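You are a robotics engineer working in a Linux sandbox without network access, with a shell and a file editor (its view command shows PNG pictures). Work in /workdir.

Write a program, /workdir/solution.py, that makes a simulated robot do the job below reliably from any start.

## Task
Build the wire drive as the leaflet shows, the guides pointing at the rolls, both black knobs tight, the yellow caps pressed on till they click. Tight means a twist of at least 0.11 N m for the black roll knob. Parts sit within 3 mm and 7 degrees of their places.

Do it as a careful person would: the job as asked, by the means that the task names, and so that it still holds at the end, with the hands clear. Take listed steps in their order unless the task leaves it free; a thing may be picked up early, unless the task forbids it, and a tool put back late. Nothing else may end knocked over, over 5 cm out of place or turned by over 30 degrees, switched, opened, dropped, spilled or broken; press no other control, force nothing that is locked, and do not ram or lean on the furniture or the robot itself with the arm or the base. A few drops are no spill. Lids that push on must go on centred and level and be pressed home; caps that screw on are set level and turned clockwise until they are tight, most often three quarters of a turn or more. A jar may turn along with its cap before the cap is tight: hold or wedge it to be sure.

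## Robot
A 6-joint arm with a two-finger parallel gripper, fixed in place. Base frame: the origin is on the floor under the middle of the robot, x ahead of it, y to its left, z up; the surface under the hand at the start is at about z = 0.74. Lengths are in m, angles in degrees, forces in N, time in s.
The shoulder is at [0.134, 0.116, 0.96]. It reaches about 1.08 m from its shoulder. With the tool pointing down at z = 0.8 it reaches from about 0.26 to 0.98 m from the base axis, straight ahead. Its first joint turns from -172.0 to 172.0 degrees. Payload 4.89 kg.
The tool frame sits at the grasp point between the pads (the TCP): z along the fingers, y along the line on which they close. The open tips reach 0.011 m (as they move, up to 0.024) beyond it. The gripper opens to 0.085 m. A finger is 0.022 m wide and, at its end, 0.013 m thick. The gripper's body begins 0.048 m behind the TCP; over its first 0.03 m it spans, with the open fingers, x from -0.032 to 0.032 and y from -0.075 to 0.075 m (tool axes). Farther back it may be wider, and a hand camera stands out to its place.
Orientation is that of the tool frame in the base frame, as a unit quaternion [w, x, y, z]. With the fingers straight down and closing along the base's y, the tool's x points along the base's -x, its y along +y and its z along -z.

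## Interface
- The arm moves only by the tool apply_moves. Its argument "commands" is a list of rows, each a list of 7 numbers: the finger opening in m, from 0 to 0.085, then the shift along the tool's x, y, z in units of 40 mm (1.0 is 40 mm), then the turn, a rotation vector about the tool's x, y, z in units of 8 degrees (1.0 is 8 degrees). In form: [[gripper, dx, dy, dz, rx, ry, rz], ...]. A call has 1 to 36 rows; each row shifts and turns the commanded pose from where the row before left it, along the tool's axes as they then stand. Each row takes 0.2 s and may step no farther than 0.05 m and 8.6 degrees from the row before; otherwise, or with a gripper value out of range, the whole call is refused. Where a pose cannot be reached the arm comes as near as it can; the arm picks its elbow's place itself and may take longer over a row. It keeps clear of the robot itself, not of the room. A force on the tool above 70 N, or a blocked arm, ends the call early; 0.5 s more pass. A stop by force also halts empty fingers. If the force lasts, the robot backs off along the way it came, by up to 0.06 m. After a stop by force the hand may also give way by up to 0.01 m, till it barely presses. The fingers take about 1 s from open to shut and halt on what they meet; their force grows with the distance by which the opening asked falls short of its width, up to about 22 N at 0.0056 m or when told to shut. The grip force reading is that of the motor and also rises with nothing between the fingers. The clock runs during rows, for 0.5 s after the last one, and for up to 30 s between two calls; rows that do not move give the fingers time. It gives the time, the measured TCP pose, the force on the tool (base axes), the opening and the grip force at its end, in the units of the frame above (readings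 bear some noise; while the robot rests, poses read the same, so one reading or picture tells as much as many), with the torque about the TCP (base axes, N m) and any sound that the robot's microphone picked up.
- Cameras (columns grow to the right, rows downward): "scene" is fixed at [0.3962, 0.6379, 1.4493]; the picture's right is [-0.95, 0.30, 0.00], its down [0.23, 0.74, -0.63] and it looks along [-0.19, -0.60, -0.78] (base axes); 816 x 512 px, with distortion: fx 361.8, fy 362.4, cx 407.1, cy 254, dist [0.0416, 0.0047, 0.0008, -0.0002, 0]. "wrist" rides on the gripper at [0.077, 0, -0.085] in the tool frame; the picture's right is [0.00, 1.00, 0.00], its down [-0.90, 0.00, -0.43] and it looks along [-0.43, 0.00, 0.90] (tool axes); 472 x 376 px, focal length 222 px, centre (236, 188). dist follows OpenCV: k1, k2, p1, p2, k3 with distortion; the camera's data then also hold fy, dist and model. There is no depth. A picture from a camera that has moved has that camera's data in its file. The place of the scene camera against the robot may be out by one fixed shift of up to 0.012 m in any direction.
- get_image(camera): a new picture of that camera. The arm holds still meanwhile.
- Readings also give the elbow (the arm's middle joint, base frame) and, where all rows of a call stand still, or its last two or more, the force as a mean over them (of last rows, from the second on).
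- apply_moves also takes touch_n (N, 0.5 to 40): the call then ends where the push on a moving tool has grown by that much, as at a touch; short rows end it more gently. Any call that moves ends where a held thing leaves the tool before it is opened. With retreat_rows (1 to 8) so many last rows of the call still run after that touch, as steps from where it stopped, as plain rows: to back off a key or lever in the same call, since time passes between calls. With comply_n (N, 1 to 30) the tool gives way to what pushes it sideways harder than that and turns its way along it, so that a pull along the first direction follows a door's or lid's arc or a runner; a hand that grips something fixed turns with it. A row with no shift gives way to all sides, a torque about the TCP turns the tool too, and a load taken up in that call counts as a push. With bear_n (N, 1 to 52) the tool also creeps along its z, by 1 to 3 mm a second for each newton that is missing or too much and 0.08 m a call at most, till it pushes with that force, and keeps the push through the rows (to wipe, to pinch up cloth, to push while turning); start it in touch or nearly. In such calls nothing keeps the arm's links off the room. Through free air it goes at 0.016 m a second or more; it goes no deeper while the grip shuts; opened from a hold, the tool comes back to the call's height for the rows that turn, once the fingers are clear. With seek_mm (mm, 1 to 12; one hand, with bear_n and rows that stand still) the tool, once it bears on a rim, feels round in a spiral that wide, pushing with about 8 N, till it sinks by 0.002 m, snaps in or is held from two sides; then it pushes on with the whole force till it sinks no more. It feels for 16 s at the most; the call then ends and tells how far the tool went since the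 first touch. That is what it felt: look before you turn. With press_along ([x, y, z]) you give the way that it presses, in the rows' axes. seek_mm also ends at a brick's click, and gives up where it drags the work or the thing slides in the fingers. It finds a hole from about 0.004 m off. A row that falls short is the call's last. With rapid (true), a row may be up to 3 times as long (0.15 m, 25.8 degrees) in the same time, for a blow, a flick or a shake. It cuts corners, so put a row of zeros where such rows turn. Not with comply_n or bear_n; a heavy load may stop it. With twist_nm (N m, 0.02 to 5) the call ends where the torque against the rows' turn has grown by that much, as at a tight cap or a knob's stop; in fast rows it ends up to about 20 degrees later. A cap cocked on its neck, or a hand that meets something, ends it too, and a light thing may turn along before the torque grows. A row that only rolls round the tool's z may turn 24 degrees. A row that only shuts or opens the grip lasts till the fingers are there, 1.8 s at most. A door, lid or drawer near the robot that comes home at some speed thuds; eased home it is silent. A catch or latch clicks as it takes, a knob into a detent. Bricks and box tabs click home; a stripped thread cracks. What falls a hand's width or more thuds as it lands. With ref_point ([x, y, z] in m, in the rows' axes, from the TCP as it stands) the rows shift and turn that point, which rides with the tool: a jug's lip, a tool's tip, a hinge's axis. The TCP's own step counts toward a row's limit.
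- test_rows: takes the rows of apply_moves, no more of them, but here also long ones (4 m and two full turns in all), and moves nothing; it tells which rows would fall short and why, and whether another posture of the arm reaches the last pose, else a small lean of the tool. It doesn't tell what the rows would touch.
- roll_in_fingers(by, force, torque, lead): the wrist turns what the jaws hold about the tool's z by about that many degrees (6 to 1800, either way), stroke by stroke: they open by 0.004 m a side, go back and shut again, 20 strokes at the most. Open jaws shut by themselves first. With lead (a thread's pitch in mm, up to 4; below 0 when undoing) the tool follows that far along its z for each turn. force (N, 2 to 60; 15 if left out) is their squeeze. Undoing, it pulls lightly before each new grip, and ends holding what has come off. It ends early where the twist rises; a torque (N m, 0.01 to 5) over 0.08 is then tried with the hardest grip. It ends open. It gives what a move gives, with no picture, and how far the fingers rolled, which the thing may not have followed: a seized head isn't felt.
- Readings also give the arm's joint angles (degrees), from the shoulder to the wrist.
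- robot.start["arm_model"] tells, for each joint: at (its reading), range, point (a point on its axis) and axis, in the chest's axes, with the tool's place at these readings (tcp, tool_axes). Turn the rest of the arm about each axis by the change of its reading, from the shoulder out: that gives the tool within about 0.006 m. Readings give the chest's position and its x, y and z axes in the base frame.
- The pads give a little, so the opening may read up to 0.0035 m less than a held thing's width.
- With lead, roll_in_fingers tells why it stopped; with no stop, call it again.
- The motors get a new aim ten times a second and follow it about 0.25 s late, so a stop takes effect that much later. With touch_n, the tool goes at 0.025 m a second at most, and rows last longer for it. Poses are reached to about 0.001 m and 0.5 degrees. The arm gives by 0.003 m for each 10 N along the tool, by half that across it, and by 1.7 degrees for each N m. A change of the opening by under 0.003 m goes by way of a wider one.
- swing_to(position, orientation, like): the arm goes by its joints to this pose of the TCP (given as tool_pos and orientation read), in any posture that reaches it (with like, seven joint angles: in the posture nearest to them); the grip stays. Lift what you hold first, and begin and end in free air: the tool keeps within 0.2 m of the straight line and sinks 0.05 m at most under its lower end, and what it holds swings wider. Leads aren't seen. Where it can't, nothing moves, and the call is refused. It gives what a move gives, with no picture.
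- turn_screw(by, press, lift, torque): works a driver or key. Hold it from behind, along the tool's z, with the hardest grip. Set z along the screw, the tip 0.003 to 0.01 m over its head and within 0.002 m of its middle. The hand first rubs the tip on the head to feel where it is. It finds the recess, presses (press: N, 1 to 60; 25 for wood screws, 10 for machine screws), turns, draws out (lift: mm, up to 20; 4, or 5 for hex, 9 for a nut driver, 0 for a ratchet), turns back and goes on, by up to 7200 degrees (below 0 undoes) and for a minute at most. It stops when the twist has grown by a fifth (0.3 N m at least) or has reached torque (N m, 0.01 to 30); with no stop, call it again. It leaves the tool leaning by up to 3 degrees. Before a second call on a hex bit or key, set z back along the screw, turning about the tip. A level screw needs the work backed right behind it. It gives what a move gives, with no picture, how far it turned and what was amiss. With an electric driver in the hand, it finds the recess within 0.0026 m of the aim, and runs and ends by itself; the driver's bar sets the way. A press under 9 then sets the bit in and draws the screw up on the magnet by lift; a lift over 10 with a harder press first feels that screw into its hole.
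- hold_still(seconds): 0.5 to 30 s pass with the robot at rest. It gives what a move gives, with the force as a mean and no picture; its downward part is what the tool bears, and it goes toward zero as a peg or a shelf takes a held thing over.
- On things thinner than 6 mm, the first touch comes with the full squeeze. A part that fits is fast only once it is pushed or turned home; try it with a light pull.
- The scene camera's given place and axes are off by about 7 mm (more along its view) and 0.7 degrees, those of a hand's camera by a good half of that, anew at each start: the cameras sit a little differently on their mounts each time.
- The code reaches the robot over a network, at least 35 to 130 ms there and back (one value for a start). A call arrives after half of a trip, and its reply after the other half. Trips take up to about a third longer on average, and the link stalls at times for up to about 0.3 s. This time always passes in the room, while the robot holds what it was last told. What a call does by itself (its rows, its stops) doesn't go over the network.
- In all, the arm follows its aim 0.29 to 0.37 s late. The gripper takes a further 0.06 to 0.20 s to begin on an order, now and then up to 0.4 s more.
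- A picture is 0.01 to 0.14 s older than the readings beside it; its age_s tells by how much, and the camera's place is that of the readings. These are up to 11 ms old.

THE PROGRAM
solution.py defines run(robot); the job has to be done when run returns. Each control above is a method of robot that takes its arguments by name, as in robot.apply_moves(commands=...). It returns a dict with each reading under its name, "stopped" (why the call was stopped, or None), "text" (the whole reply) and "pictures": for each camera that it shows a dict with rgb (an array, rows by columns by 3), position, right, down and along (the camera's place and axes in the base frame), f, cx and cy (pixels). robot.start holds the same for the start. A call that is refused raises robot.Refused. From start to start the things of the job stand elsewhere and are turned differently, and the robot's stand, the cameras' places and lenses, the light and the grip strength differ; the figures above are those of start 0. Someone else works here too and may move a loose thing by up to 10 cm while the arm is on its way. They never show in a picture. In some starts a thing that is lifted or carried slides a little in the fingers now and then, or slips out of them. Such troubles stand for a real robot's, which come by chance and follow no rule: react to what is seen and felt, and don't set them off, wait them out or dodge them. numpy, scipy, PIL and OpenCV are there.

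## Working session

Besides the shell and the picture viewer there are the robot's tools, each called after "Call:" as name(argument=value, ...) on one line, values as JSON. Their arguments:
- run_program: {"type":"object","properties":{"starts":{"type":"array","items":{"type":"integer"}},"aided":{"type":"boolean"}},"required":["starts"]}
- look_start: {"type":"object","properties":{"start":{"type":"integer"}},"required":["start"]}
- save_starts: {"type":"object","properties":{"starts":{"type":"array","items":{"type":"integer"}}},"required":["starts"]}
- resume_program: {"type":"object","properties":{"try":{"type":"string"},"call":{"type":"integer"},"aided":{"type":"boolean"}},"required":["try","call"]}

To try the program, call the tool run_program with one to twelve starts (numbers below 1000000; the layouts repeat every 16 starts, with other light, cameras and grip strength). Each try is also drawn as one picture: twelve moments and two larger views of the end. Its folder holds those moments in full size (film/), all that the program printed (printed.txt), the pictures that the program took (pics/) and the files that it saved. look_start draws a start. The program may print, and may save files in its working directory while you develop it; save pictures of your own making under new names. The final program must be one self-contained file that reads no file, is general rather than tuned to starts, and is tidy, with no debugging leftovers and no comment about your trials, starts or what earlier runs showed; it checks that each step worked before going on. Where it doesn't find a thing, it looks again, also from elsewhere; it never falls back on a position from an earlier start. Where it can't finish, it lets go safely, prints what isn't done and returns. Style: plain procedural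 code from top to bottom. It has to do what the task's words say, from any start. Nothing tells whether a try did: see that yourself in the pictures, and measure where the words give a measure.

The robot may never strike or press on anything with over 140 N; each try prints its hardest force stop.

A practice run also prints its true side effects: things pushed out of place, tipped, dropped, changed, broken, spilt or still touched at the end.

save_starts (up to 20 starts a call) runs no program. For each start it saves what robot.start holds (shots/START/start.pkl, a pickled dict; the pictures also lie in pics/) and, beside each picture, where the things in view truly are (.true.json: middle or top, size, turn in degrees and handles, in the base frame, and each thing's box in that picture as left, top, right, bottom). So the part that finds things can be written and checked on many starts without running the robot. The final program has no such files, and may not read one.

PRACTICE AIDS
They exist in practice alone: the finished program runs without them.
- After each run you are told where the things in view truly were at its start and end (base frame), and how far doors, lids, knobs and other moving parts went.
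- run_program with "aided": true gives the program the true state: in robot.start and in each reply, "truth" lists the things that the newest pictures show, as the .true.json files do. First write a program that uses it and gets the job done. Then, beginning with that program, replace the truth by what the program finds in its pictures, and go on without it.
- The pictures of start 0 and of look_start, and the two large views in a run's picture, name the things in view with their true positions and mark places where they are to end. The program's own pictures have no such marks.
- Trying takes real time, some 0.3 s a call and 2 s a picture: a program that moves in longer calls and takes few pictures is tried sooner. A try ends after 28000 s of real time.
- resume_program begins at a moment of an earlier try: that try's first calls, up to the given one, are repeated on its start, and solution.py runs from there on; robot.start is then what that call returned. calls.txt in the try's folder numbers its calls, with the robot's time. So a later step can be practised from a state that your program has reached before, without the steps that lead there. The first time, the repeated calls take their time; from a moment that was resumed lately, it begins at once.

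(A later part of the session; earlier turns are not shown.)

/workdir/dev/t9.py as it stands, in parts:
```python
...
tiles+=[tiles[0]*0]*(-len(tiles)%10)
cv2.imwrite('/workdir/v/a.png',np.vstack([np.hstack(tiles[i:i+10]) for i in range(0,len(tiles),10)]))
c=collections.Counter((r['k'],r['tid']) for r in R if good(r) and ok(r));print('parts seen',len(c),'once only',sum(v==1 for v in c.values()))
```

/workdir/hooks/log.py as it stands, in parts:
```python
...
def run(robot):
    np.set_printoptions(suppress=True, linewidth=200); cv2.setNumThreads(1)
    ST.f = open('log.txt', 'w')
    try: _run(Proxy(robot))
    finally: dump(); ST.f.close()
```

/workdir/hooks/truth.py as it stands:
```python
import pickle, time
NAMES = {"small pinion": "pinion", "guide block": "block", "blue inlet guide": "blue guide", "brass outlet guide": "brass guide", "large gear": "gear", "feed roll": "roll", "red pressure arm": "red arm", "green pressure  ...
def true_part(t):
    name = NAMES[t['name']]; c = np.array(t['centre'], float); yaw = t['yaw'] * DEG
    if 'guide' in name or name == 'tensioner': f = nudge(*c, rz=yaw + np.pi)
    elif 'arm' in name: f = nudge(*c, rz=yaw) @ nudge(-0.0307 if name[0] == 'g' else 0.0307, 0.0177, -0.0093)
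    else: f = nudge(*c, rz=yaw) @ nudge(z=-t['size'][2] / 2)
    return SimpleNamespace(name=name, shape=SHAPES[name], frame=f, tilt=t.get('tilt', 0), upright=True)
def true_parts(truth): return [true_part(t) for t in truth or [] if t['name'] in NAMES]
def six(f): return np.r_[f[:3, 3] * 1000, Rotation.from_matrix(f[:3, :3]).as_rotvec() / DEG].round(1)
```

Call:
run_program(starts=[32,33,34,36,37,41,43,46], aided=true)

```text
start 32: the program ran to its end; ended at 996 s after 376 calls; force stops 0; side effects: none; picture: runs/015_start32/film.png
truly, at the start (base frame, m): small pinion middle [0.543, 0.122, 0.75], turned -98.0 degrees; guide block middle [0.526, 0.182, 0.756], turned 26.0 degrees; blue inlet guide middle [0.845, 0.142, 0.747], turned 168.0 degrees; brass outlet guide middle [0.77, -0.167, 0.747], turned -81.0 degrees; large gear middle [0.807, 0.029, 0.751], turned -55.0 degrees; feed roll middle [0.605, 0.306, 0.746], turned -50.0 degrees; red pressure arm middle [0.704, 0.24, 0.749], turned 32.0 degrees; orange tensioner middle [0.694, -0.315, 0.747], turned 23.0 degrees; large gear middle [0.821, -0.073, 0.751], turned -70.0 degrees; feed roll middle [0.552, -0.236, 0.746], turned 30.0 degrees; green pressure arm middle [0.674, -0.186, 0.749], turned 70.0 degrees; orange tensioner middle [0.885, -0.115, 0.747], turned 88.0 degrees; black roll knob middle [0.671, 0.369, 0.749], turned 170.0 degrees; yellow pivot cap middle [0.569, 0.397, 0.747], turned 51.0 degrees; black roll knob middle [0.695, -0.379, 0.749], turned 150.0 degrees; yellow pivot cap middle [0.78, -0.295, 0.747], turned -38.0 degrees
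truly, at the end (base frame, m): small pinion middle [0.609, 0.02, 0.822], turned -110.0 degrees; guide block middle [0.649, 0.02, 0.828], turned -90.0 degrees; blue inlet guide middle [0.648, 0.104, 0.828], turned 91.0 degrees; brass outlet guide middle [0.649, -0.068, 0.831], turned -90.0 degrees; large gear middle [0.63, -0.012, 0.823], turned -118.0 degrees; feed roll middle [0.629, -0.013, 0.828], turned -155.0 degrees; red pressure arm middle [0.676, 0.067, 0.832], turned -89.0 degrees; orange tensioner middle [0.725, -0.05, 0.83], turned 1.0 degrees; large gear middle [0.63, 0.052, 0.823], turned -161.0 degrees; feed roll middle [0.631, 0.052, 0.828], turned -8.0 degrees; green pressure arm middle [0.676, -0.027, 0.832], turned -90.0 degrees; orange tensioner middle [0.725, 0.09, 0.83], turned 2.0 degrees; black roll knob middle [0.63, 0.052, 0.844], turned 127.0 degrees; yellow pivot cap middle [0.694, 0.036, 0.846], turned 11.0 degrees; black roll knob middle [0.63, -0.012, 0.844], turned -132.0 degrees; yellow pivot cap middle [0.694, 0.004, 0.846], turned -58.0 degrees
The wire drive is built.

start 33: the program ran to its end; ended at 1161 s after 450 calls; force stops 0; side effects: none; picture: runs/015_start33/film.png
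truly, at the start (base frame, m): small pinion middle [0.254, 0.701, 0.75], turned 97.0 degrees; guide block middle [0.545, 0.737, 0.756], turned -127.0 degrees; blue inlet guide middle [0.454, 0.716, 0.747], turned 88.0 degrees; brass outlet guide middle [0.728, 0.515, 0.747], turned 133.0 degrees; large gear middle [0.367, 0.674, 0.751], turned 173.0 degrees; feed roll middle [0.183, 0.894, 0.746], turned 71.0 degrees; red pressure arm middle [0.403, 0.846, 0.749], turned -138.0 degrees; orange tensioner middle [0.699, 0.604, 0.747], turned -49.0 degrees; large gear middle [0.597, 0.418, 0.751], turned 128.0 degrees; feed roll middle [0.852, 0.251, 0.746], turned -133.0 degrees; green pressure arm middle [0.864, 0.426, 0.749], turned -53.0 degrees; orange tensioner middle [0.797, 0.189, 0.747], turned 153.0 degrees; black roll knob middle [0.123, 0.786, 0.749], turned 151.0 degrees; yellow pivot cap middle [0.332, 0.734, 0.747], turned 120.0 degrees; black roll knob middle [0.709, 0.341, 0.749], turned 124.0 degrees; yellow pivot cap middle [0.907, 0.284, 0.747], turned -29.0 degrees
truly, at the end (base frame, m): small pinion middle [0.487, 0.515, 0.822], turned 71.0 degrees; guide block middle [0.515, 0.544, 0.828], turned -45.0 degrees; blue inlet guide middle [0.455, 0.602, 0.828], turned 135.0 degrees; brass outlet guide middle [0.567, 0.492, 0.827], turned -47.0 degrees; large gear middle [0.479, 0.553, 0.823], turned -171.0 degrees; feed roll middle [0.479, 0.552, 0.828], turned 117.0 degrees; red pressure arm middle [0.502, 0.596, 0.832], turned -45.0 degrees; orange tensioner middle [0.619, 0.548, 0.83], turned 44.0 degrees; large gear middle [0.525, 0.507, 0.823], turned 133.0 degrees; feed roll middle [0.525, 0.507, 0.828], turned -90.0 degrees; green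 pressure arm middle [0.568, 0.53, 0.832], turned -44.0 degrees; orange tensioner middle [0.519, 0.647, 0.83], turned 45.0 degrees; black roll knob middle [0.525, 0.508, 0.844], turned 155.0 degrees; yellow pivot cap middle [0.536, 0.587, 0.846], turned 106.0 degrees; black roll knob middle [0.479, 0.553, 0.844], turned 110.0 degrees; yellow pivot cap middle [0.559, 0.564, 0.846], turned -43.0 degrees
Setback: the brass guide did not go into its seat
Setback: the brass guide did not go into its seat
Setback: the knob is no longer where it was seen
The wire drive is built.

start 34: the program ran to its end; ended at 1171 s after 466 calls; force stops 0; side effects: none; picture: runs/015_start34/film.png
truly, at the start (base frame, m): small pinion middle [0.209, 0.681, 0.75], turned 94.0 degrees; guide block middle [0.258, 0.767, 0.756], turned -15.0 degrees; blue inlet guide middle [0.236, 0.818, 0.747], turned -146.0 degrees; brass outlet guide middle [0.589, 0.607, 0.747], turned 134.0 degrees; large gear middle [0.353, 0.898, 0.751], turned 101.0 degrees; feed roll middle [0.02, 0.747, 0.746], turned -32.0 degrees; red pressure arm middle [0.51, 0.694, 0.749], turned 152.0 degrees; orange tensioner middle [0.582, 0.546, 0.747], turned 134.0 degrees; large gear middle [0.643, 0.293, 0.751], turned 93.0 degrees; feed roll middle [0.549, 0.21, 0.746], turned -27.0 degrees; green pressure arm middle [0.44, 0.386, 0.749], turned -54.0 degrees; orange tensioner middle [0.744, 0.451, 0.747], turned 95.0 degrees; black roll knob middle [0.141, 0.773, 0.749], turned -156.0 degrees; yellow pivot cap middle [0.1, 0.825, 0.747], turned 37.0 degrees; black roll knob middle [0.524, 0.346, 0.749], turned -114.0 degrees; yellow pivot cap middle [0.645, 0.484, 0.747], turned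 -147.0 degrees
truly, at the end (base frame, m): small pinion middle [0.31, 0.55, 0.822], turned -158.0 degrees; guide block middle [0.338, 0.579, 0.828], turned -44.0 degrees; blue inlet guide middle [0.279, 0.638, 0.828], turned 135.0 degrees; brass outlet guide middle [0.398, 0.519, 0.828], turned -45.0 degrees; large gear middle [0.348, 0.543, 0.823], turned 35.0 degrees; feed roll middle [0.302, 0.588, 0.828], turned -64.0 degrees; red pressure arm middle [0.325, 0.631, 0.832], turned -45.0 degrees; orange tensioner middle [0.442, 0.584, 0.83], turned 45.0 degrees; large gear middle [0.302, 0.588, 0.823], turned -162.0 degrees; feed roll middle [0.348, 0.544, 0.828], turned 4.0 degrees; green pressure arm middle [0.391, 0.565, 0.832], turned -45.0 degrees; orange tensioner middle [0.343, 0.683, 0.83], turned 45.0 degrees; black roll knob middle [0.348, 0.543, 0.844], turned -149.0 degrees; yellow pivot cap middle [0.382, 0.6, 0.846], turned 42.0 degrees; black roll knob middle [0.303, 0.588, 0.844], turned -110.0 degrees; yellow pivot cap middle [0.359, 0.622, 0.846], turned -123.0 degrees
Setback: the arm was stopped on its way: stopped in row 8: the held thing left the tool; the commanded pose is now the measured one
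Setback: the arm was stopped on its way: stopped in row 12: the held thing left the tool; the commanded pose is now the measured one
Setback: the red arm did not go into its seat
Setback: the fingers met something beside the green arm
Setback: the fingers met something beside the green arm
The wire drive is built.

start 36: the program ran to its end; ended at 1409 s after 497 calls; force stops 0; side effects: none; picture: runs/015_start36/film.png
truly, at the start (base frame, m): small pinion middle [0.447, -0.255, 0.75], turned 49.0 degrees; guide block middle [0.763, -0.232, 0.756], turned 59.0 degrees; blue inlet guide middle [0.654, -0.151, 0.747], turned -29.0 degrees; brass outlet guide middle [0.633, -0.457, 0.747], turned 90.0 degrees; large gear middle [0.657, 0.059, 0.751], turned 153.0 degrees; feed roll middle [0.47, 0.119, 0.746], turned -44.0 degrees; red pressure arm middle [0.545, -0.118, 0.749], turned -49.0 degrees; orange tensioner middle [0.752, -0.465, 0.747], turned 85.0 degrees; large gear middle [0.466, -0.492, 0.751], turned 152.0 degrees; feed roll middle [0.442, -0.725, 0.746], turned 16.0 degrees; green pressure arm middle [0.804, -0.741, 0.749], turned 3.0 degrees; orange tensioner middle [0.76, -0.657, 0.747], turned -20.0 degrees; black roll knob middle [0.49, 0.003, 0.749], turned -71.0 degrees; yellow pivot cap middle [0.586, -0.009, 0.747], turned -173.0 degrees; black roll knob middle [0.632, -0.684, 0.749], turned 44.0 degrees; yellow pivot cap middle [0.495, -0.663, 0.747], turned 75.0 degrees
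truly, at the end (base frame, m): small pinion middle [0.509, -0.33, 0.822], turned 19.0 degrees; guide block middle [0.548, -0.33, 0.828], turned 90.0 degrees; blue inlet guide middle [0.548, -0.246, 0.828], turned 90.0 degrees; brass outlet guide middle [0.548, -0.414, 0.828], turned -89.0 degrees; large gear middle [0.53, -0.362, 0.823], turned 85.0 degrees; feed roll middle [0.53, -0.298, 0.828], turned -125.0 degrees; red pressure arm middle [0.577, -0.283, 0.832], turned -90.0 degrees; orange tensioner middle [0.752, -0.465, 0.747], turned 85.0 degrees; large gear middle [0.53, -0.298, 0.823], turned 135.0 degrees; feed roll middle [0.53, -0.361, 0.828], turned 6.0 degrees; black roll knob middle [0.53, -0.298, 0.844], turned -97.0 degrees; yellow pivot cap middle [0.586, -0.009, 0.747], turned -173.0 degrees; black roll knob middle [0.53, -0.362, 0.844], turned 21.0 degrees; carton of wire liners middle [0.995, -0.76, 0.77], turned -94.0 degrees
Setback: the brass guide is no longer where it was seen
Setback: the green arm is no longer where it was seen
Setback: the arm was stopped on its way: stopped in row 9: the held thing left the tool; the commanded pose is now the measured one
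Stopped: the green arm was not found. Not fitted: green arm, tensioner, tensioner, cap, cap

start 37: the program ran to its end; ended at 1050 s after 397 calls; force stops 0; side effects: none; picture: runs/015_start37/film.png
truly, at the start (base frame, m): small pinion middle [0.125, 0.887, 0.75], turned 60.0 degrees; guide block middle [-0.005, 0.676, 0.756], turned 85.0 degrees; blue inlet guide middle [0.398, 0.727, 0.747], turned 145.0 degrees; brass outlet guide middle [0.574, 0.453, 0.747], turned -163.0 degrees; large gear middle [-0.065, 0.775, 0.751], turned 99.0 degrees; feed roll middle [0.17, 0.676, 0.746], turned 109.0 degrees; red pressure arm middle [0.281, 0.779, 0.749], turned -44.0 degrees; orange tensioner middle [0.508, 0.474, 0.747], turned -147.0 degrees; large gear middle [0.355, 0.343, 0.751], turned -83.0 degrees; feed roll middle [0.591, 0.247, 0.746], turned 156.0 degrees; green pressure arm middle [0.617, 0.118, 0.749], turned -177.0 degrees; orange tensioner middle [0.598, 0.349, 0.747], turned -78.0 degrees; black roll knob middle [0.103, 0.624, 0.749], turned 124.0 degrees; yellow pivot cap middle [0.198, 0.611, 0.747], turned 55.0 degrees; black roll knob middle [0.5, 0.231, 0.749], turned 175.0 degrees; yellow pivot cap middle [0.724, 0.183, 0.747], turned -112.0 degrees
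truly, at the end (base frame, m): small pinion middle [0.31, 0.48, 0.822], turned 24.0 degrees; guide block middle [0.338, 0.508, 0.828], turned 135.0 degrees; blue inlet guide middle [0.278, 0.567, 0.828], turned 135.0 degrees; brass outlet guide middle [0.397, 0.449, 0.828], turned -45.0 degrees; large gear middle [0.303, 0.518, 0.823], turned 133.0 degrees; feed roll middle [0.303, 0.518, 0.828], turned 164.0 degrees; red pressure arm middle [0.325, 0.561, 0.832], turned -45.0 degrees; orange tensioner middle [0.442, 0.513, 0.83], turned 45.0 degrees; large gear middle [0.348, 0.472, 0.823], turned -157.0 degrees; feed roll middle [0.348, 0.471, 0.828], turned -180.0 degrees; green pressure arm middle [0.392, 0.494, 0.832], turned -45.0 degrees; orange tensioner middle [0.343, 0.612, 0.83], turned 45.0 degrees; black roll knob middle [0.303, 0.518, 0.844], turned 77.0 degrees; yellow pivot cap middle [0.359, 0.552, 0.846], turned 128.0 degrees; black roll knob middle [0.348, 0.472, 0.844], turned -118.0 degrees; yellow pivot cap middle [0.382, 0.529, 0.846], turned -15.0 degrees
Setback: the roll is no longer where it was seen
Setback: the fingers met something beside the red arm
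The wire drive is built.

start 41: the program ran to its end; ended at 1103 s after 426 calls; force stops 0; side effects: none; picture: runs/015_start41/film.png
truly, at the start (base frame, m): small pinion middle [0.618, -0.063, 0.75], turned -148.0 degrees; guide block middle [0.836, 0.188, 0.756], turned -135.0 degrees; blue inlet guide middle [0.851, -0.072, 0.747], turned 42.0 degrees; brass outlet guide middle [0.641, -0.346, 0.747], turned 93.0 degrees; large gear middle [0.806, -0.27, 0.751], turned -46.0 degrees; feed roll middle [0.743, -0.009, 0.746], turned -125.0 degrees; red pressure arm middle [0.777, -0.131, 0.749], turned 2.0 degrees; orange tensioner middle [0.378, -0.476, 0.747], turned 0.0 degrees; large gear middle [0.396, -0.329, 0.751], turned -136.0 degrees; feed roll middle [0.28, -0.388, 0.746], turned -124.0 degrees; green pressure arm middle [0.511, -0.363, 0.749], turned 107.0 degrees; orange tensioner middle [0.415, -0.22, 0.747], turned -51.0 degrees; black roll knob middle [0.71, 0.072, 0.749], turned 171.0 degrees; yellow pivot cap middle [0.972, 0.055, 0.747], turned -30.0 degrees; black roll knob middle [0.278, -0.49, 0.749], turned -178.0 degrees; yellow pivot cap middle [0.502, -0.484, 0.747], turned -21.0 degrees
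truly, at the end (base frame, m): small pinion middle [0.55, -0.169, 0.822], turned -79.0 degrees; guide block middle [0.579, -0.197, 0.828], turned -135.0 degrees; blue inlet guide middle [0.639, -0.138, 0.828], turned 45.0 degrees; brass outlet guide middle [0.519, -0.256, 0.828], turned -136.0 degrees; large gear middle [0.589, -0.161, 0.823], turned 20.0 degrees; feed roll middle [0.589, -0.162, 0.828], turned -77.0 degrees; red pressure arm middle [0.632, -0.183, 0.832], turned -135.0 degrees; orange tensioner middle [0.583, -0.301, 0.83], turned -44.0 degrees; large gear middle [0.543, -0.207, 0.823], turned -28.0 degrees; feed roll middle [0.543, -0.207, 0.828], turned -159.0 degrees; green pressure arm middle [0.565, -0.249, 0.832], turned -136.0 degrees; orange tensioner middle [0.682, -0.201, 0.83], turned -45.0 degrees; black roll knob middle [0.588, -0.161, 0.844], turned 126.0 degrees; yellow pivot cap middle [0.6, -0.24, 0.846], turned -22.0 degrees; black roll knob middle [0.543, -0.206, 0.844], turned -106.0 degrees; yellow pivot cap middle [0.622, -0.218, 0.846], turned -7.0 degrees
Setback: the brass guide is no longer where it was seen
The wire drive is built.

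start 43: the program ran to its end; ended at 1107 s after 412 calls; force stops 0; side effects: none; picture: runs/015_start43/film.png
truly, at the start (base frame, m): small pinion middle [0.351, 0.686, 0.75], turned -118.0 degrees; guide block middle [0.307, 0.494, 0.756], turned 106.0 degrees; blue inlet guide middle [0.477, 0.591, 0.747], turned -141.0 degrees; brass outlet guide middle [0.645, 0.351, 0.747], turned 170.0 degrees; large gear middle [0.287, 0.419, 0.751], turned -114.0 degrees; feed roll middle [0.204, 0.585, 0.746], turned 125.0 degrees; red pressure arm middle [0.165, 0.753, 0.749], turned 36.0 degrees; orange tensioner middle [0.575, 0.506, 0.747], turned -158.0 degrees; large gear middle [0.818, 0.372, 0.751], turned -179.0 degrees; feed roll middle [0.621, 0.182, 0.746], turned -140.0 degrees; green pressure arm middle [0.551, 0.286, 0.749], turned -114.0 degrees; orange tensioner middle [0.811, 0.177, 0.747], turned -106.0 degrees; black roll knob middle [0.43, 0.607, 0.749], turned -74.0 degrees; yellow pivot cap middle [0.27, 0.551, 0.747], turned 122.0 degrees; black roll knob middle [0.599, 0.105, 0.749], turned -121.0 degrees; yellow pivot cap middle [0.739, 0.299, 0.747], turned -71.0 degrees
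truly, at the end (base frame, m): small pinion middle [0.416, 0.374, 0.822], turned -144.0 degrees; guide block middle [0.444, 0.403, 0.828], turned 135.0 degrees; blue inlet guide middle [0.385, 0.461, 0.828], turned 136.0 degrees; brass outlet guide middle [0.503, 0.342, 0.828], turned -45.0 degrees; large gear middle [0.409, 0.411, 0.823], turned 161.0 degrees; feed roll middle [0.409, 0.411, 0.828], turned 39.0 degrees; red pressure arm middle [0.431, 0.455, 0.832], turned -45.0 degrees; orange tensioner middle [0.449, 0.505, 0.83], turned 45.0 degrees; large gear middle [0.454, 0.366, 0.823], turned 110.0 degrees; feed roll middle [0.455, 0.366, 0.828], turned -90.0 degrees; green pressure arm middle [0.498, 0.388, 0.832], turned -44.0 degrees; orange tensioner middle [0.548, 0.406, 0.83], turned 45.0 degrees; black roll knob middle [0.454, 0.366, 0.844], turned -43.0 degrees; yellow pivot cap middle [0.488, 0.423, 0.846], turned 67.0 degrees; black roll knob middle [0.409, 0.412, 0.844], turned -103.0 degrees; yellow pivot cap middle [0.465, 0.445, 0.846], turned -45.0 degrees
Setback: the knob did not go into its seat
The wire drive is built.

start 46: the program ran to its end; ended at 1053 s after 418 calls; force stops 0; side effects: none; picture: runs/015_start46/film.png
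truly, at the start (base frame, m): small pinion middle [0.462, 0.126, 0.75], turned -32.0 degrees; guide block middle [0.443, 0.298, 0.756], turned -177.0 degrees; blue inlet guide middle [0.713, 0.222, 0.747], turned -26.0 degrees; brass outlet guide middle [0.642, -0.326, 0.747], turned -148.0 degrees; large gear middle [0.719, 0.351, 0.751], turned -58.0 degrees; feed roll middle [0.54, 0.22, 0.746], turned -79.0 degrees; red pressure arm middle [0.712, 0.075, 0.749], turned -103.0 degrees; orange tensioner middle [0.717, -0.409, 0.747], turned -67.0 degrees; large gear middle [0.507, -0.125, 0.751], turned 143.0 degrees; feed roll middle [0.507, -0.387, 0.746], turned 103.0 degrees; green pressure arm middle [0.703, -0.123, 0.749], turned -145.0 degrees; orange tensioner middle [0.609, -0.147, 0.747], turned 112.0 degrees; black roll knob middle [0.542, 0.273, 0.749], turned -10.0 degrees; yellow pivot cap middle [0.589, 0.333, 0.747], turned -95.0 degrees; black roll knob middle [0.551, -0.293, 0.749], turned -122.0 degrees; yellow pivot cap middle [0.631, -0.206, 0.747], turned 7.0 degrees
truly, at the end (base frame, m): small pinion middle [0.509, 0.02, 0.822], turned -62.0 degrees; guide block middle [0.549, 0.02, 0.828], turned 90.0 degrees; blue inlet guide middle [0.549, 0.104, 0.828], turned 90.0 degrees; brass outlet guide middle [0.548, -0.064, 0.828], turned -90.0 degrees; large gear middle [0.53, 0.052, 0.823], turned -161.0 degrees; feed roll middle [0.53, -0.012, 0.828], turned 153.0 degrees; red pressure arm middle [0.577, 0.067, 0.832], turned -90.0 degrees; orange tensioner middle [0.625, -0.05, 0.83], turned 0.0 degrees; large gear middle [0.53, -0.012, 0.823], turned 153.0 degrees; feed roll middle [0.529, 0.052, 0.828], turned 64.0 degrees; green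 pressure arm middle [0.576, -0.027, 0.832], turned -91.0 degrees; orange tensioner middle [0.625, 0.089, 0.83], turned 0.0 degrees; black roll knob middle [0.53, -0.012, 0.844], turned 2.0 degrees; yellow pivot cap middle [0.594, 0.004, 0.846], turned -164.0 degrees; black roll knob middle [0.53, 0.052, 0.844], turned -116.0 degrees; yellow pivot cap middle [0.594, 0.036, 0.846], turned 37.0 degrees
Setback: the pinion is no longer where it was seen
Setback: the tensioner did not go into its seat
The wire drive is built.
```

```bash
cd /workdir
grep -v -E "survey|the force on the tool grew" runs/015_start32/log.txt | cut -c1-210 | sed -n 1,75p
```

```text
  40.9 #14 drive [0.6311 0.0199 0.8122] -90.06
  92.7 #31 inspect block [-162. -105.] f0.67 s0.75 c0.00 v0.69 q6.1 -> block [-162. -104.] f0.59 s0.74 c0.00 v1.00 q13.9 true-est(tool) [0.8 0.3 0.1] dyaw 1 tilt=0
  92.7 #31   grip final t0 w14 o28 m17
  96.1 #33   follow True true-est(tool) [0.9 0.2 0.1] dyaw 0 tilt=0
 103.2 #38   hold slid 0.3 turned 0.2 s0.70 op13.8 true-est(tool) [ 1.5  0.7 -0.7] dyaw -0 tilt=0
 109.7 #41   hold slid 0.2 turned 0.0 s0.63 op13.8 true-est(tool) [ 1.  -1.1 -0.7] dyaw -0 tilt=0
 111.1 #43       apply_moves {'touch_n': 5} uv [-2. 16. 44.] op 0.0138 F [0.5, 0.5, 0.5] stopped in row 3: the force on the tool changed by as much as was asked; the commanded pose now lies on the row's line, a
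 112.4 #44       apply_moves {'bear_n': 10, 'seek_mm': 3} uv [-1. 18. 37.] op 0.0138 F [0.1, 0.2, 0.2] the tool went since the first touch: [0.0016, -0.0005, -0.007] | stopped in row 3: it sank and bears again,
 117.0 #44   lowered [ 1.   0.6 -0.2  0.2 -0.2  0.2]
 120.3 #47   SEAT block True s0.61 [ 0.2  0.1  0.2 -0.7] true-est(tool) [ 0.2 -0.6  0.1] dyaw 0 tilt=0 cpu 47
 126.0 #50 inspect pinion [-101.  -86.] f0.37 s0.66 c0.00 v1.00 q7.6 -> pinion [-101.  -87.] f0.53 s0.57 c0.00 v1.00 q9.5 true-est(tool) [1.4 0.8 0.4] dyaw 0 tilt=0
 126.0 #50   grip final t0 w16 o30 m17
 128.4 #52   follow True true-est(tool) [1.9 0.5 0.4] dyaw 0 tilt=0
 135.6 #57   hold slid 0.2 turned 0.0 s0.46 op15.9 true-est(tool) [ 1.4 -0.1 -0.9] dyaw 0 tilt=0
 139.8 #60   hold slid 0.1 turned 0.0 s0.45 op15.9 true-est(tool) [ 1.1 -0.3 -0.8] dyaw 0 tilt=0
 145.0 #65       apply_moves {'touch_n': 5} uv [  0. -22.  36.] op 0.0157 F [-0.8, -1.0, 0.4] stopped in row 6: the force on the tool changed by as much as was asked; the commanded pose now lies on the row's li
 147.1 #65   lowered [ 0.1  0.2 -0.4  0.1  0.   0.1]
 150.2 #68   SEAT pinion True s0.44 [ 0.1 -0.2  0.  -0. ] true-est(tool) [ 0.9 -0.   0.4] dyaw 0 tilt=0 cpu 49
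 154.6 #71 inspect gear [ 92. 191.] f0.60 s0.73 c0.00 v1.00 q11.8 -> gear [ 92. 191.] f0.68 s0.72 c0.00 v1.00 q13.6 true-est(tool) [ 0.8 -0.4 -0.3] dyaw 0 tilt=0
 154.6 #71   grip final t0 w18 o32 m17
 157.4 #73   follow True true-est(tool) [ 1.3 -0.6 -0.3] dyaw 0 tilt=0
 164.7 #78   hold slid 0.8 turned 0.0 s0.55 op17.5 true-est(tool) [ 1.  -0.5  0.1] dyaw 0 tilt=0
 170.4 #81   hold slid 0.1 turned 1.1 s0.57 op17.5 true-est(tool) [-0.2 -1.5  0.6] dyaw 0 tilt=0
 173.1 #84       apply_moves {'touch_n': 5} uv [-33.  -2.  41.] op 0.0175 F [-0.7, 0.0, -1.9] stopped in row 8: the force on the tool changed by as much as was asked; the commanded pose now lies on the row's li
 175.3 #85       apply_moves {'bear_n': 10, 'seek_mm': 3} uv [-33.  -1.  35.] op 0.0173 F [0.2, 0.0, 0.2] the tool went since the first touch: [0.0004, 0.0, -0.0004] | stopped in row 3: it sank and bears again,
 181.2 #85   lowered [ 0.3  0.4 -0.1  0.2  0.3  0.4]
 184.4 #88   SEAT gear True s0.66 [-0.4  0.  -0.4 -0. ] true-est(tool) [ 0.2 -1.1 -0.3] dyaw 0 tilt=0 cpu 51
 189.8 #91 inspect gear [ -9. 177.] f0.56 s0.71 c0.00 v1.00 q13.1 -> gear [ -9. 177.] f0.62 s0.72 c0.00 v1.00 q13.5 true-est(tool) [ 1.3  0.  -0.3] dyaw 0 tilt=0
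 189.8 #91   grip final t0 w18 o32 m17
 192.4 #93   follow True true-est(tool) [ 1.1 -0.2 -0.3] dyaw 0 tilt=0
 199.3 #98   hold slid 0.8 turned 0.1 s0.54 op17.4 true-est(tool) [ 1.  -0.3  0.4] dyaw 0 tilt=0
 204.6 #101   hold slid 0.2 turned 0.5 s0.59 op17.4 true-est(tool) [-0.4 -1.6  0.2] dyaw 0 tilt=0
 208.6 #105       apply_moves {'touch_n': 5} uv [35.  1. 57.] op 0.0174 F [0.3, -0.3, 0.4] stopped in row 5: the force on the tool changed by as much as was asked; the commanded pose now lies on the row's line,
 210.1 #106       apply_moves {'bear_n': 10, 'seek_mm': 3} uv [33. -0. 35.] op 0.0173 F [-0.1, -0.2, 0.5] the tool went since the first touch: [-0.0012, 0.0016, -0.0225] | stopped in row 3: it sank and bears ag
 214.5 #106   lowered [-0.3  0.7  0.2  0.   0.5 -0.3]
 217.7 #109   SEAT gear True s0.62 [-0.   0.2  0.1 -0. ] true-est(tool) [ 0.3 -1.  -0.3] dyaw 0 tilt=0 cpu 52
 222.1 #112 inspect roll [256. -78.] f0.57 s0.85 c0.00 v1.00 q13.5 -> roll [256. -78.] f0.67 s0.88 c0.00 v1.00 q16.9 true-est(tool) [ 0.8 -0.3 -0. ] dyaw 0 tilt=0
 222.1 #112   grip final t0 w37 o51 m17
 224.8 #114   follow True true-est(tool) [ 0.7  0.  -0.1] dyaw 0 tilt=0
 231.8 #119   hold slid 0.4 turned 0.0 s0.68 op36.4 true-est(tool) [ 1.  -1.3  0.1] dyaw 0 tilt=0
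 236.7 #122   hold slid 0.2 turned 0.0 s0.75 op36.4 true-est(tool) [ 0.7 -1.4  0.2] dyaw 0 tilt=0
 239.3 #125       apply_moves {'touch_n': 5} uv [-35.  -1.  37.] op 0.0359 F [-0.4, 0.5, -0.5] stopped in row 6: the force on the tool changed by as much as was asked; the commanded pose now lies on the row's l
 241.3 #125   lowered [ 0.3  0.4  0.5 -0.2 -0.2  0. ]
 244.5 #128   SEAT roll True s0.80 [ 0.5  0.8  0.6 -0.1] true-est(tool) [ 0.2 -0.1 -0.6] dyaw 0 tilt=0 cpu 54
 250.3 #131 inspect roll [-286.  -25.] f0.56 s0.85 c0.00 v1.00 q12.9 -> roll [-286.  -25.] f0.53 s0.74 c0.00 v1.00 q12.3 true-est(tool) [ 1.   0.3 -0. ] dyaw 0 tilt=0
 250.3 #131   grip final t0 w37 o51 m17
 253.5 #133   follow True true-est(tool) [ 1.   0.6 -0. ] dyaw 0 tilt=0
 262.0 #139   hold slid 0.2 turned 0.8 s0.67 op36.5 true-est(tool) [1.2 0.3 0.1] dyaw 0 tilt=0
 268.3 #142   hold slid 0.3 turned 0.6 s0.79 op36.5 true-est(tool) [ 0.5 -0.9  0. ] dyaw 0 tilt=0
 271.0 #145       apply_moves {'touch_n': 5} uv [30. -1. 47.] op 0.0355 F [0.2, -0.3, -0.2] stopped in row 5: the force on the tool changed by as much as was asked; the commanded pose now lies on the row's line
 272.5 #146       apply_moves {'bear_n': 10, 'seek_mm': 3} uv [32. -2. 35.] op 0.0355 F [1.2, 1.4, 1.3] the tool went since the first touch: [-0.0009, -0.0019, -0.005] | stopped in row 3: it sank and bears agai
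 284.2 #146   lowered [ 0.6 -0.9 -0.6 -0.3  1.   0. ]
 287.4 #149   SEAT roll True s0.77 [ 0.6 -0.5  1.1 -0.1] true-est(tool) [-0.5 -2.2 -0.6] dyaw 0 tilt=0 cpu 56
 292.8 #152 inspect blue guide [-122.  215.] f0.80 s0.71 c0.01 v1.00 q13.3 -> blue guide [-122.  215.] f0.83 s0.69 c0.00 v1.00 q13.1 true-est(tool) [ 1.2 -0.  -0. ] dyaw 1 tilt=0
 292.8 #152   grip final t0 w14 o28 m13
 300.1 #154   follow True true-est(tool) [-0.6 -0.1 -0. ] dyaw 1 tilt=0
 307.3 #159   hold slid 0.5 turned 0.0 s0.49 op14.3 true-est(tool) [-0.3 -0.4 -0. ] dyaw -0 tilt=1
 312.8 #162   hold slid 0.2 turned 0.1 s0.49 op14.3 true-est(tool) [ 1.   1.2 -0.3] dyaw -1 tilt=1
 316.8 #166       apply_moves {'touch_n': 5} uv [-109.   17.   40.] op 0.0143 F [0.3, 0.3, 0.7] stopped in row 4: the force on the tool changed by as much as was asked; the commanded pose now lies on the row's 
 318.1 #167       apply_moves {'bear_n': 10, 'seek_mm': 3} uv [-111.   16.   33.] op 0.0143 F [0.1, -0.3, 1.1] the tool went since the first touch: [-0.0007, 0.002, -0.0072] | stopped in row 3: it sank and bear
 324.9 #167   lowered [-1.2 -0.4  0.1  0.2 -2.   1. ]
 328.0 #170   SEAT blue guide True s0.56 [ 0.1  0.1  0.1 -0.5] true-est(tool) [-0.2  1.7 -0.5] dyaw 1 tilt=0 cpu 57
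 334.4 #173 inspect brass guide [187. 139.] f0.68 s0.64 c0.00 v1.00 q12.2 -> brass guide [187. 140.] f0.69 s0.67 c0.00 v1.00 q12.6 true-est(tool) [ 0.9 -0.2 -0. ] dyaw 1 tilt=0
 334.4 #173   grip final t0 w14 o28 m16
 339.7 #175   follow True true-est(tool) [ 0.2 -1.  -0. ] dyaw -1 tilt=0
 347.0 #180   hold slid 0.4 turned 0.1 s0.52 op14.3 true-est(tool) [ 0.4 -1.2  0.3] dyaw -0 tilt=0
 351.1 #183   hold slid 0.1 turned 0.1 s0.55 op14.3 true-est(tool) [ 0.5 -1.3  0.1] dyaw -1 tilt=0
 355.2 #186   lowered [-1.7 -0.6 -0.6 -0.1 -0.   0.4]
 359.0 #189   SEAT brass guide True s0.32 [-0.3 -0.1  0.7  0.5] true-est(tool) [-3.8 -0.5 -3.5] dyaw 0 tilt=20 cpu 59
 365.2 #192 inspect knob [-349.   41.] f0.78 s0.73 c0.00 v1.00 q12.8 -> knob [-349.   40.] f0.81 s0.76 c0.00 v1.00 q14.5 true-est(tool) [ 0.6  0.8 -0.2] dyaw 0 tilt=0
 365.2 #192   grip final t0 w25 o39 m17
 368.1 #194   follow True true-est(tool) [ 0.9  0.9 -0.2] dyaw 0 tilt=0
 375.4 #199   hold slid 0.1 turned 0.3 s0.63 op24.8 true-est(tool) [ 0.9  0.5 -1.1] dyaw 0 tilt=0
 380.3 #202   hold slid 0.1 turned 0.3 s0.57 op24.8 true-est(tool) [ 0.8  0.  -1.1] dyaw 0 tilt=1
 381.7 #204       apply_moves {'touch_n': 5} uv [-32.  -1.  63.] op 0.0248 F [-1.5, 0.2, 0.3] stopped in row 2: the force on the tool changed by as much as was asked; the commanded pose now lies on the row's li
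```

```bash
cd /workdir && cat > dev/odd.py <<'E'
import sys,re,glob
def short(l):
    l=re.sub(r"stopped in row \d+: ","",l.rstrip())
    l=re.sub(r"the force on the tool changed.*","touch",l);l=l.replace("; the commanded pose is now the measured one","").replace("the tool went since the first touch","went").replace("true-est(tool)","T").replace("apply_moves ","")
    return re.sub(r" +"," ",l)[:200]
ctx=int(sys.argv[1])
for f in sys.argv[2:]:
    L=open(f+'/log.txt').read().split('\n');show=set()
    for i,l in enumerate(L):
        m=re.search(r"true-est\(tool\) \[(.*?)\] dyaw (-?\d+) tilt=(\d+)",l)
        odd='!!' in l or 'SEAT' in l and ' False' in l
        if m: odd|=max(abs(float(x)) for x in m[1].split())>2.9 or abs(int(m[2]))>4 or int(m[3])>3
        m=re.search(r"slid ([\d.]+) turned ([\d.]+)",l)
        if m: odd|=float(m[1])>1.8 or float(m[2])>2
        if odd: show|=set(range(i-ctx,i+1))
    print('==',f)
    for i in sorted(show):
        if i>=0: print(short(L[i]))
E
python3 dev/odd.py 2 runs/015_start3[2346]
```

```text
== runs/015_start32
 351.1 #183 hold slid 0.1 turned 0.1 s0.55 op14.3 T [ 0.5 -1.3 0.1] dyaw -1 tilt=0
 355.2 #186 lowered [-1.7 -0.6 -0.6 -0.1 -0. 0.4]
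 359.0 #189 SEAT brass guide True s0.32 [-0.3 -0.1 0.7 0.5] T [-3.8 -0.5 -3.5] dyaw 0 tilt=20 cpu 59
== runs/015_start33
 357.6 #184 {'bear_n': 10, 'seek_mm': 3} uv [109. 17. 38.] op 0.014 F [1.0, 0.4, 0.8] went: [0.0001, -0.0001, -0.0029] | it sank and bears again, or is held from two sides
 365.1 #185 {'bear_n': 10, 'seek_mm': 3} uv [112. 19. 27.] op 0.014 F [-0.6, -1.5, 0.6] went: [0.0034, -0.0018, -0.0107] | it sank and bears again, or is held from two sides
 374.9 #185 !! lower_into the brass guide did not go into its seat
 405.5 #204 {'touch_n': 5} uv [110. 17. 39.] op 0.0143 F [1.3, 0.1, -0.9] touch
 406.9 #205 {'bear_n': 10, 'seek_mm': 3} uv [109. 17. 31.] op 0.0143 F [-0.9, 1.0, 8.8] went: [-0.0012, 0.0013, -0.003]
 424.9 #205 !! lower_into the brass guide did not go into its seat
 459.6 #227 {'bear_n': 10, 'seek_mm': 3} uv [110. 17. 37.] op 0.0145 F [0.9, -0.2, 1.9] went: [0.0005, -0.0001, -0.0052] | it sank and bears again, or is held from two sides
 466.1 #227 lowered [ 0.3 -0.7 0.4 -0.7 -0.1 0.6]
 469.4 #230 SEAT brass guide True s0.18 [-0. -0.8 0.1 0.2] T [10.3 -0.4 0.7] dyaw -2 tilt=29 cpu 62
 695.5 #268 inspect knob [-449. -87.] f0.85 s0.58 c0.00 v0.86 q9.3 -> knob [-448. -88.] f0.82 s0.69 c0.00 v1.00 q13.2 T [ 0.6 0. -0.1] dyaw 0 tilt=0
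 695.5 #268 grip final t0 w25 o39 m17
 698.0 #270 follow False T [-50.5 -20.8 -0.1] dyaw 0 tilt=0
 698.0 #270 !! pick_up the knob is no longer where it was seen
== runs/015_start34
 232.7 #110 hold slid 0.4 turned 0.1 s0.45 op17.7 T [-1.6 -0.9 0.4] dyaw 0 tilt=0
 233.9 #112 {} uv [-113. 200. 80.] op 0.0001 F [0.2, -1.3, -0.2] the held thing left the tool
 235.9 #112 !! put_down the arm was stopped on its way: the held thing left the tool
 285.7 #138 hold slid 0.6 turned 0.4 s0.47 op17.4 T [-1.8 -0.1 0. ] dyaw 0 tilt=0
 286.9 #140 {} uv [88. 21. 82.] op 0.0 F [-0.8, 1.1, 0.1] heard: thud | the held thing left the tool
 289.9 #140 !! lower_into the arm was stopped on its way: the held thing left the tool
 885.2 #318 {'bear_n': 10, 'seek_mm': 3} uv [-60. 58. 41.] op 0.0158 F [-4.6, -6.9, 7.4] went: [-0.0015, -0.0005, -0.0018]
 903.6 #319 {'bear_n': 10, 'seek_mm': 3} uv [-58. 49. 40.] op 0.0158 F [6.8, 8.7, 3.2] went: [-0.0046, -0.0075, -0.0003]
 915.3 #319 !! lower_into the red arm did not go into its seat
 983.7 #348 follow True T [-0.9 0.5 -0.1] dyaw 0 tilt=0
 989.0 #353 {'touch_n': 8} uv [220. -34. -36.] op 0.0293 F [0.4, -0.1, 1.6] touch
 993.8 #355 !! pick_up the fingers met something beside the green arm
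1004.4 #360 follow True T [-1.2 0.6 -0. ] dyaw 0 tilt=0
1008.5 #364 {'touch_n': 8} uv [221. -34. -36.] op 0.0288 F [0.6, 0.1, 1.9] touch
1013.2 #366 !! pick_up the fingers met something beside the green arm
== runs/015_start36
 351.9 #179 inspect brass guide [200. 92.] f0.63 s0.55 c0.00 v0.96 q9.7 -> brass guide [201. 92.] f0.70 s0.71 c0.00 v1.00 q13.5 T [ 0.8 -0.6 -0. ] dyaw 1 tilt=0
 351.9 #179 grip final t0 w14 o28 m16
 355.8 #181 follow False T [ 14.5 -58.5 -1.2] dyaw -120 tilt=84
 355.8 #181 !! pick_up the brass guide is no longer where it was seen
 361.0 #184 inspect brass guide [201. 92.] f0.70 s0.71 c0.00 v1.00 q4.0 -> None
 363.5 #186 inspect brass guide [257. 70.] f0.65 s0.66 c0.00 v1.00 q12.2 -> brass guide [256. 70.] f0.70 s0.67 c0.00 v1.00 q12.7 T [ 0.2 -0.5 -1. ] dyaw -0 tilt=84
 363.5 #186 grip final t0 w14 o28 m16
 368.5 #188 follow True T [-0.4 -0.6 -1. ] dyaw -0 tilt=84
 374.6 #192 hold slid 0.7 turned 0.1 s0.49 op14.3 T [ 0. -0.4 0.6] dyaw -0 tilt=91
 379.0 #195 hold slid 0.5 turned 0.3 s0.50 op14.3 T [-0.1 -1.1 -0.6] dyaw -1 tilt=91
 384.6 #200 {'bear_n': 10, 'seek_mm': 3} uv [111. 19. 34.] op 0.0149 F [7.5, 2.7, 6.4] went: [0.0008, -0.0012, -0.0009]
 402.1 #200 lowered [-1.2 -0.5 -0.1 -0.1 -1.4 2.2]
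 406.2 #203 SEAT brass guide True s0.57 [-0.1 -0.4 -0. 1.3] T [-0.6 -0.6 -0.5] dyaw 1 tilt=90 cpu 70
1010.0 #345 inspect green arm [411. 274.] f0.71 s0.70 c0.00 v1.00 q11.5 -> None
1013.1 #347 survey (0.35, 0.3, 25, 0.26, 15, 0) 11
1016.0 #349 inspect green arm* [393. 269.] f0.47 s0.35 c0.00 v1.00 q5.0 -> green arm* [394. 266.] f0.36 s0.30 c0.10 v1.00 q3.7 T [-4.5 -6.4 25.2] dyaw -1 tilt=0
1016.0 #349 grip FETCH t38 w16 o30 m5
1025.1 #351 follow False T [ 5.2 -17.7 18.8] dyaw -1 tilt=0
1025.1 #351 !! pick_up the green arm is no longer where it was seen
1030.5 #354 inspect green arm* [394. 266.] f0.36 s0.30 c0.10 v1.00 q1.1 -> green arm* [394. 268.] f0.38 s0.33 c0.11 v1.00 q1.3 T [-3.4 -7.6 24.3] dyaw -0 tilt=0
1030.5 #354 grip FETCH t-42 w16 o30 m4
1043.9 #356 follow True T [-10.7 14.4 14.6] dyaw 1 tilt=0
1052.6 #362 hold slid 1.0 turned 1.3 s0.24 op19.2 T [-8.2 16.4 14.5] dyaw 5 tilt=0
1053.9 #364 {} uv [371. 183. 83.] op 0.0 F [1.1, 0.5, 0.2] the held thing left the tool
1056.3 #364 !! put_down the arm was stopped on its way: the held thing left the tool
1401.4 #493 survey (0.35, 0.3, 25, 0.26, 15, 0) 13
1405.1 #495 survey (0.55, 0.3, 25, 0.26, 15, 0) 13
1405.1 #495 !! locate the green arm was not found
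```

```bash
cd /workdir && python3 dev/odd.py 2 runs/015_start37 runs/015_start4*
```

```text
== runs/015_start37
 215.7 #106 inspect roll [363. 13.] f0.61 s0.82 c0.00 v1.00 q12.8 -> roll [363. 13.] f0.62 s0.69 c0.00 v1.00 q12.6 T [-0.7 0.2 -0.3] dyaw 0 tilt=0
 215.7 #106 grip final t0 w37 o51 m17
 219.3 #108 follow False T [ 7.9 62.6 -0.3] dyaw 0 tilt=0
 219.3 #108 !! pick_up the roll is no longer where it was seen
 775.4 #249 follow True T [ 0.1 -0.5 -0. ] dyaw -1 tilt=0
 778.6 #252 {'touch_n': 8} uv [-243. 182. -36.] op 0.0283 F [-0.3, -0.2, 0.6] touch
 784.0 #254 !! pick_up the fingers met something beside the red arm
== runs/015_start41
 362.3 #183 inspect brass guide [ 62. 168.] f0.60 s0.54 c0.00 v1.00 q8.9 -> brass guide [ 61. 168.] f0.68 s0.53 c0.00 v1.00 q9.9 T [ 0.6 -0.3 -0.1] dyaw 1 tilt=0
 362.3 #183 grip FETCH t0 w14 o28 m7
 370.4 #185 follow False T [-37.5 -49.5 -1.3] dyaw 1 tilt=170
 370.4 #185 !! pick_up the brass guide is no longer where it was seen
 375.7 #188 inspect brass guide [ 61. 168.] f0.68 s0.53 c0.00 v1.00 q3.0 -> None
 379.0 #190 inspect brass guide [123. 163.] f0.65 s0.59 c0.00 v1.00 q11.1 -> brass guide [123. 164.] f0.67 s0.57 c0.00 v1.00 q10.9 T [ 0.9 -0.5 -1.1] dyaw 1 tilt=170
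 379.0 #190 grip FETCH t0 w14 o28 m13
 384.0 #192 follow True T [ 0.5 -0.1 -1.1] dyaw -1 tilt=170
 391.6 #197 hold slid 0.6 turned 0.2 s0.36 op15.0 T [ 0.6 -1.3 0.1] dyaw -0 tilt=170
 396.3 #200 {'touch_n': 3} uv [234. 2. -44.] op 0.015 F [0.8, 0.3, -0.7] touch
 401.8 #202 put down [229. 0. -66.]
 405.3 #204 inspect brass guide [229. 0.] f0.67 s0.36 c0.00 v1.00 q6.9 -> brass guide [229. 0.] f0.68 s0.59 c0.00 v1.00 q11.0 T [ 1.3 -0.8 -0.1] dyaw 2 tilt=180
 405.3 #204 grip final t0 w14 o28 m15
 412.5 #206 follow True T [ 0.1 1.2 -0.1] dyaw 0 tilt=180
 418.5 #210 hold slid 0.6 turned 0.3 s0.40 op14.6 T [ 0.2 1.8 -0.1] dyaw 0 tilt=180
 427.9 #213 hold slid 0.9 turned 0.0 s0.36 op14.6 T [-0.4 -0.8 -0.7] dyaw -0 tilt=179
 432.3 #217 {'bear_n': 10, 'seek_mm': 3} uv [110. 17. 36.] op 0.0146 F [0.8, 1.5, 0.8] went: [-0.0015, -0.0006, -0.0065] | it sank and bears again, or is held from two sides
 437.6 #217 lowered [-0.5 0.1 0.5 -0.4 -0.7 -0.4]
 441.0 #220 SEAT brass guide True s0.56 [-0.2 -0.6 -0. -1. ] T [-0.4 -0.8 -0.6] dyaw -1 tilt=180 cpu 75
== runs/015_start43
 633.8 #243 follow True T [ 0.1 1.2 -0.3] dyaw 0 tilt=0
 641.2 #248 hold slid 0.3 turned 0.3 s0.47 op24.4 T [-0.3 1.6 -1.1] dyaw 0 tilt=0
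 646.2 #251 hold slid 1.9 turned 0.2 s0.42 op24.4 T [-2. 0.5 2.6] dyaw 0 tilt=0
 651.6 #256 {'bear_n': 10, 'seek_mm': 3} uv [31. -1. 65.] op 0.0244 F [-0.3, -0.4, -0.6] went: [-0.0001, -0.0003, 0.0] | it sank and bears again, or is held from two sides
 657.9 #257 {'bear_n': 10, 'seek_mm': 3} uv [31. -1. 65.] op 0.0244 F [0.2, -0.9, -0.4] went: [0.0, 0.0002, 0.0] | it sank and bears again, or is held from two sides
 663.4 #257 !! lower_into the knob did not go into its seat
== runs/015_start46
 121.2 #49 inspect pinion [-106. -68.] f0.66 s0.48 c0.02 v0.92 q6.8 -> pinion [-106. -68.] f0.50 s0.39 c0.01 v1.00 q6.3 T [-0.3 0.9 0.3] dyaw 0 tilt=0
 121.2 #49 grip final t0 w16 o23 m6
 124.3 #51 follow False T [ 4.2 82.8 0.6] dyaw 0 tilt=0
 124.3 #51 !! pick_up the pinion is no longer where it was seen
 952.7 #356 {'touch_n': 5} uv [ 70. 120. 44.] op 0.0142 F [0.0, -1.0, -0.1] touch
 954.0 #357 {'bear_n': 10, 'seek_mm': 3} uv [ 69. 123. 33.] op 0.0147 F [0.1, 1.1, 0.2] went: [0.0028, 0.001, -0.0102] | it sank and bears again, or is held from two sides
 964.2 #357 !! lower_into the tensioner did not go into its seat
```

```bash
cd /workdir && cat > dev/sheet.py <<'E'
import sys,cv2,glob,numpy as np
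# sheet.py run n n n ... (call numbers of the log) 
tiles=[];run=None
for a in sys.argv[1:]:
    if not a.isdigit(): run=a;continue
    im=cv2.imread(f'{run}/pics/{int(a):03d}_wrist.png')
    if im is None: print('none',a);continue
    cv2.putText(im,f"{run.split('start')[-1]} #{a}",(4,16),0,.55,(0,0,255),2);tiles.append(im)
n=min(4,len(tiles));tiles+=[tiles[0]*0]*(-len(tiles)%n)
cv2.imwrite('/workdir/v/a.png',np.vstack([np.hstack(tiles[i:i+n]) for i in range(0,len(tiles),n)]))
E
awk '$1>975 && $1<1075' runs/015_start36/log.txt | cut -c1-170 | head -12; echo; awk '($1>230 && $1<250) || ($1>285 && $1<305) || ($1>872 && $1<930)' runs/015_start34/log.txt | cut -c1-190; python3 dev/sheet.py runs/015_start36 345 349 362 runs/015_start34 115 143 runs/015_start33 230 runs/015_start32 189 170
```

```text
 980.4 #331 survey (-0.15, 0.14, -25, 0.26, 15, 0) 10 
 983.7 #333 survey (-0.35, 0.14, -25, 0.26, 15, 0) 10 
 986.8 #335 survey (-0.55, 0.14, -25, 0.26, 15, 0) 10 
 990.3 #337 survey (-0.55, 0.3, 25, 0.26, 15, 0) 10 
 994.4 #339 survey (-0.35, 0.3, 25, 0.26, 15, 0) 10 
 997.4 #341 survey (-0.15, 0.3, 25, 0.26, 15, 0) 10 
1005.9 #343 survey (0.15, 0.3, 25, 0.26, 15, 0) 11 
1010.0 #345 inspect green arm [411. 274.] f0.71 s0.70 c0.00 v1.00 q11.5 -> None 
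1013.1 #347 survey (0.35, 0.3, 25, 0.26, 15, 0) 11 
1016.0 #349 inspect green arm* [393. 269.] f0.47 s0.35 c0.00 v1.00 q5.0 -> green arm* [394. 266.] f0.36 s0.30 c0.10 v1.00 q3.7 true-est(tool) [-4.5 -6.4 25.2] dyaw -1 til
1016.0 #349   grip FETCH t38 w16 o30 m5
1025.1 #351   follow False true-est(tool) [  5.2 -17.7  18.8] dyaw -1 tilt=0

 232.7 #110   hold slid 0.4 turned 0.1 s0.45 op17.7 true-est(tool) [-1.6 -0.9  0.4] dyaw 0 tilt=0
 233.9 #112       apply_moves {} uv [-113.  200.   80.] op 0.0001 F [0.2, -1.3, -0.2] stopped in row 8: the held thing left the tool; the commanded pose is now the measured one
 235.9 #112 !! put_down the arm was stopped on its way: stopped in row 8: the held thing left the tool; the commanded pose is now the measured one
 248.2 #117 inspect gear [-208.  250.] f0.71 s0.59 c0.00 v1.00 q9.6 -> gear [-208.  250.] f0.69 s0.59 c0.00 v1.00 q11.4 true-est(tool) [-0.2 -1.1 -0.5] dyaw 0 tilt=0
 248.2 #117   grip FETCH t15 w18 o32 m13
 285.7 #138   hold slid 0.6 turned 0.4 s0.47 op17.4 true-est(tool) [-1.8 -0.1  0. ] dyaw 0 tilt=0
 286.9 #140       apply_moves {} uv [88. 21. 82.] op 0.0 F [-0.8, 1.1, 0.1] heard: thud | stopped in row 12: the held thing left the tool; the commanded pose is now the measured one
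 289.9 #140 !! lower_into the arm was stopped on its way: stopped in row 12: the held thing left the tool; the commanded pose is now the measured one
 299.8 #145 inspect gear [159.  48.] f0.64 s0.67 c0.00 v1.00 q11.0 -> gear [159.  48.] f0.51 s0.66 c0.00 v1.00 q11.0 true-est(tool) [-0.4 -0.5 -0.5] dyaw 0 tilt=0
 299.8 #145   grip final t0 w18 o32 m16
 304.8 #147   follow True true-est(tool) [-0.6  0.3 -0.5] dyaw 0 tilt=0
 873.6 #311   hold slid 0.6 turned 0.1 s0.47 op15.8 true-est(tool) [-0.8  1.2  0. ] dyaw -0 tilt=0
 881.5 #314   hold slid 0.6 turned 0.3 s0.51 op15.8 true-est(tool) [-0.6 -0.1  0.9] dyaw -0 tilt=0
 884.1 #317       apply_moves {'touch_n': 5} uv [-59.  59.  62.] op 0.0158 F [0.5, -1.3, -1.9] stopped in row 3: the force on the tool changed by as much as was asked; the commanded pose now
 885.2 #318       apply_moves {'bear_n': 10, 'seek_mm': 3} uv [-60.  58.  41.] op 0.0158 F [-4.6, -6.9, 7.4] the tool went since the first touch: [-0.0015, -0.0005, -0.0018]
 903.6 #319       apply_moves {'bear_n': 10, 'seek_mm': 3} uv [-58.  49.  40.] op 0.0158 F [6.8, 8.7, 3.2] the tool went since the first touch: [-0.0046, -0.0075, -0.0003]
 915.3 #319 !! lower_into the red arm did not go into its seat
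 920.9 #322       apply_moves {'touch_n': 3} uv [-203.   94.  -41.] op 0.0158 F [0.3, 0.6, 0.0] stopped in row 4: the force on the tool changed by as much as was asked; the commanded pose no
 925.8 #324   put down [-209.   77.  -58.]
 927.8 #326 inspect red arm [-209.   77.] f0.77 s0.51 c0.00 v1.00 q9.9 -> red arm [-209.   77.] f0.84 s0.69 c0.01 v1.00 q13.6 true-est(tool) [ 0.1 -0.2 -0. ] dyaw 0 tilt=0
 927.8 #326   grip final t0 w14 o28 m17
none 115
none 189
none 170[ WARN:0@0.050] global loadsave.cpp:275 findDecoder imread_('runs/015_start34/pics/115_wrist.png'): can't open/read file: check file path/integrity
[ WARN:0@0.070] global loadsave.cpp:275 findDecoder imread_('runs/015_start32/pics/189_wrist.png'): can't open/read file: check file path/integrity
[ WARN:0@0.070] global loadsave.cpp:275 findDecoder imread_('runs/015_start32/pics/170_wrist.png'): can't open/read file: check file path/integrity
```

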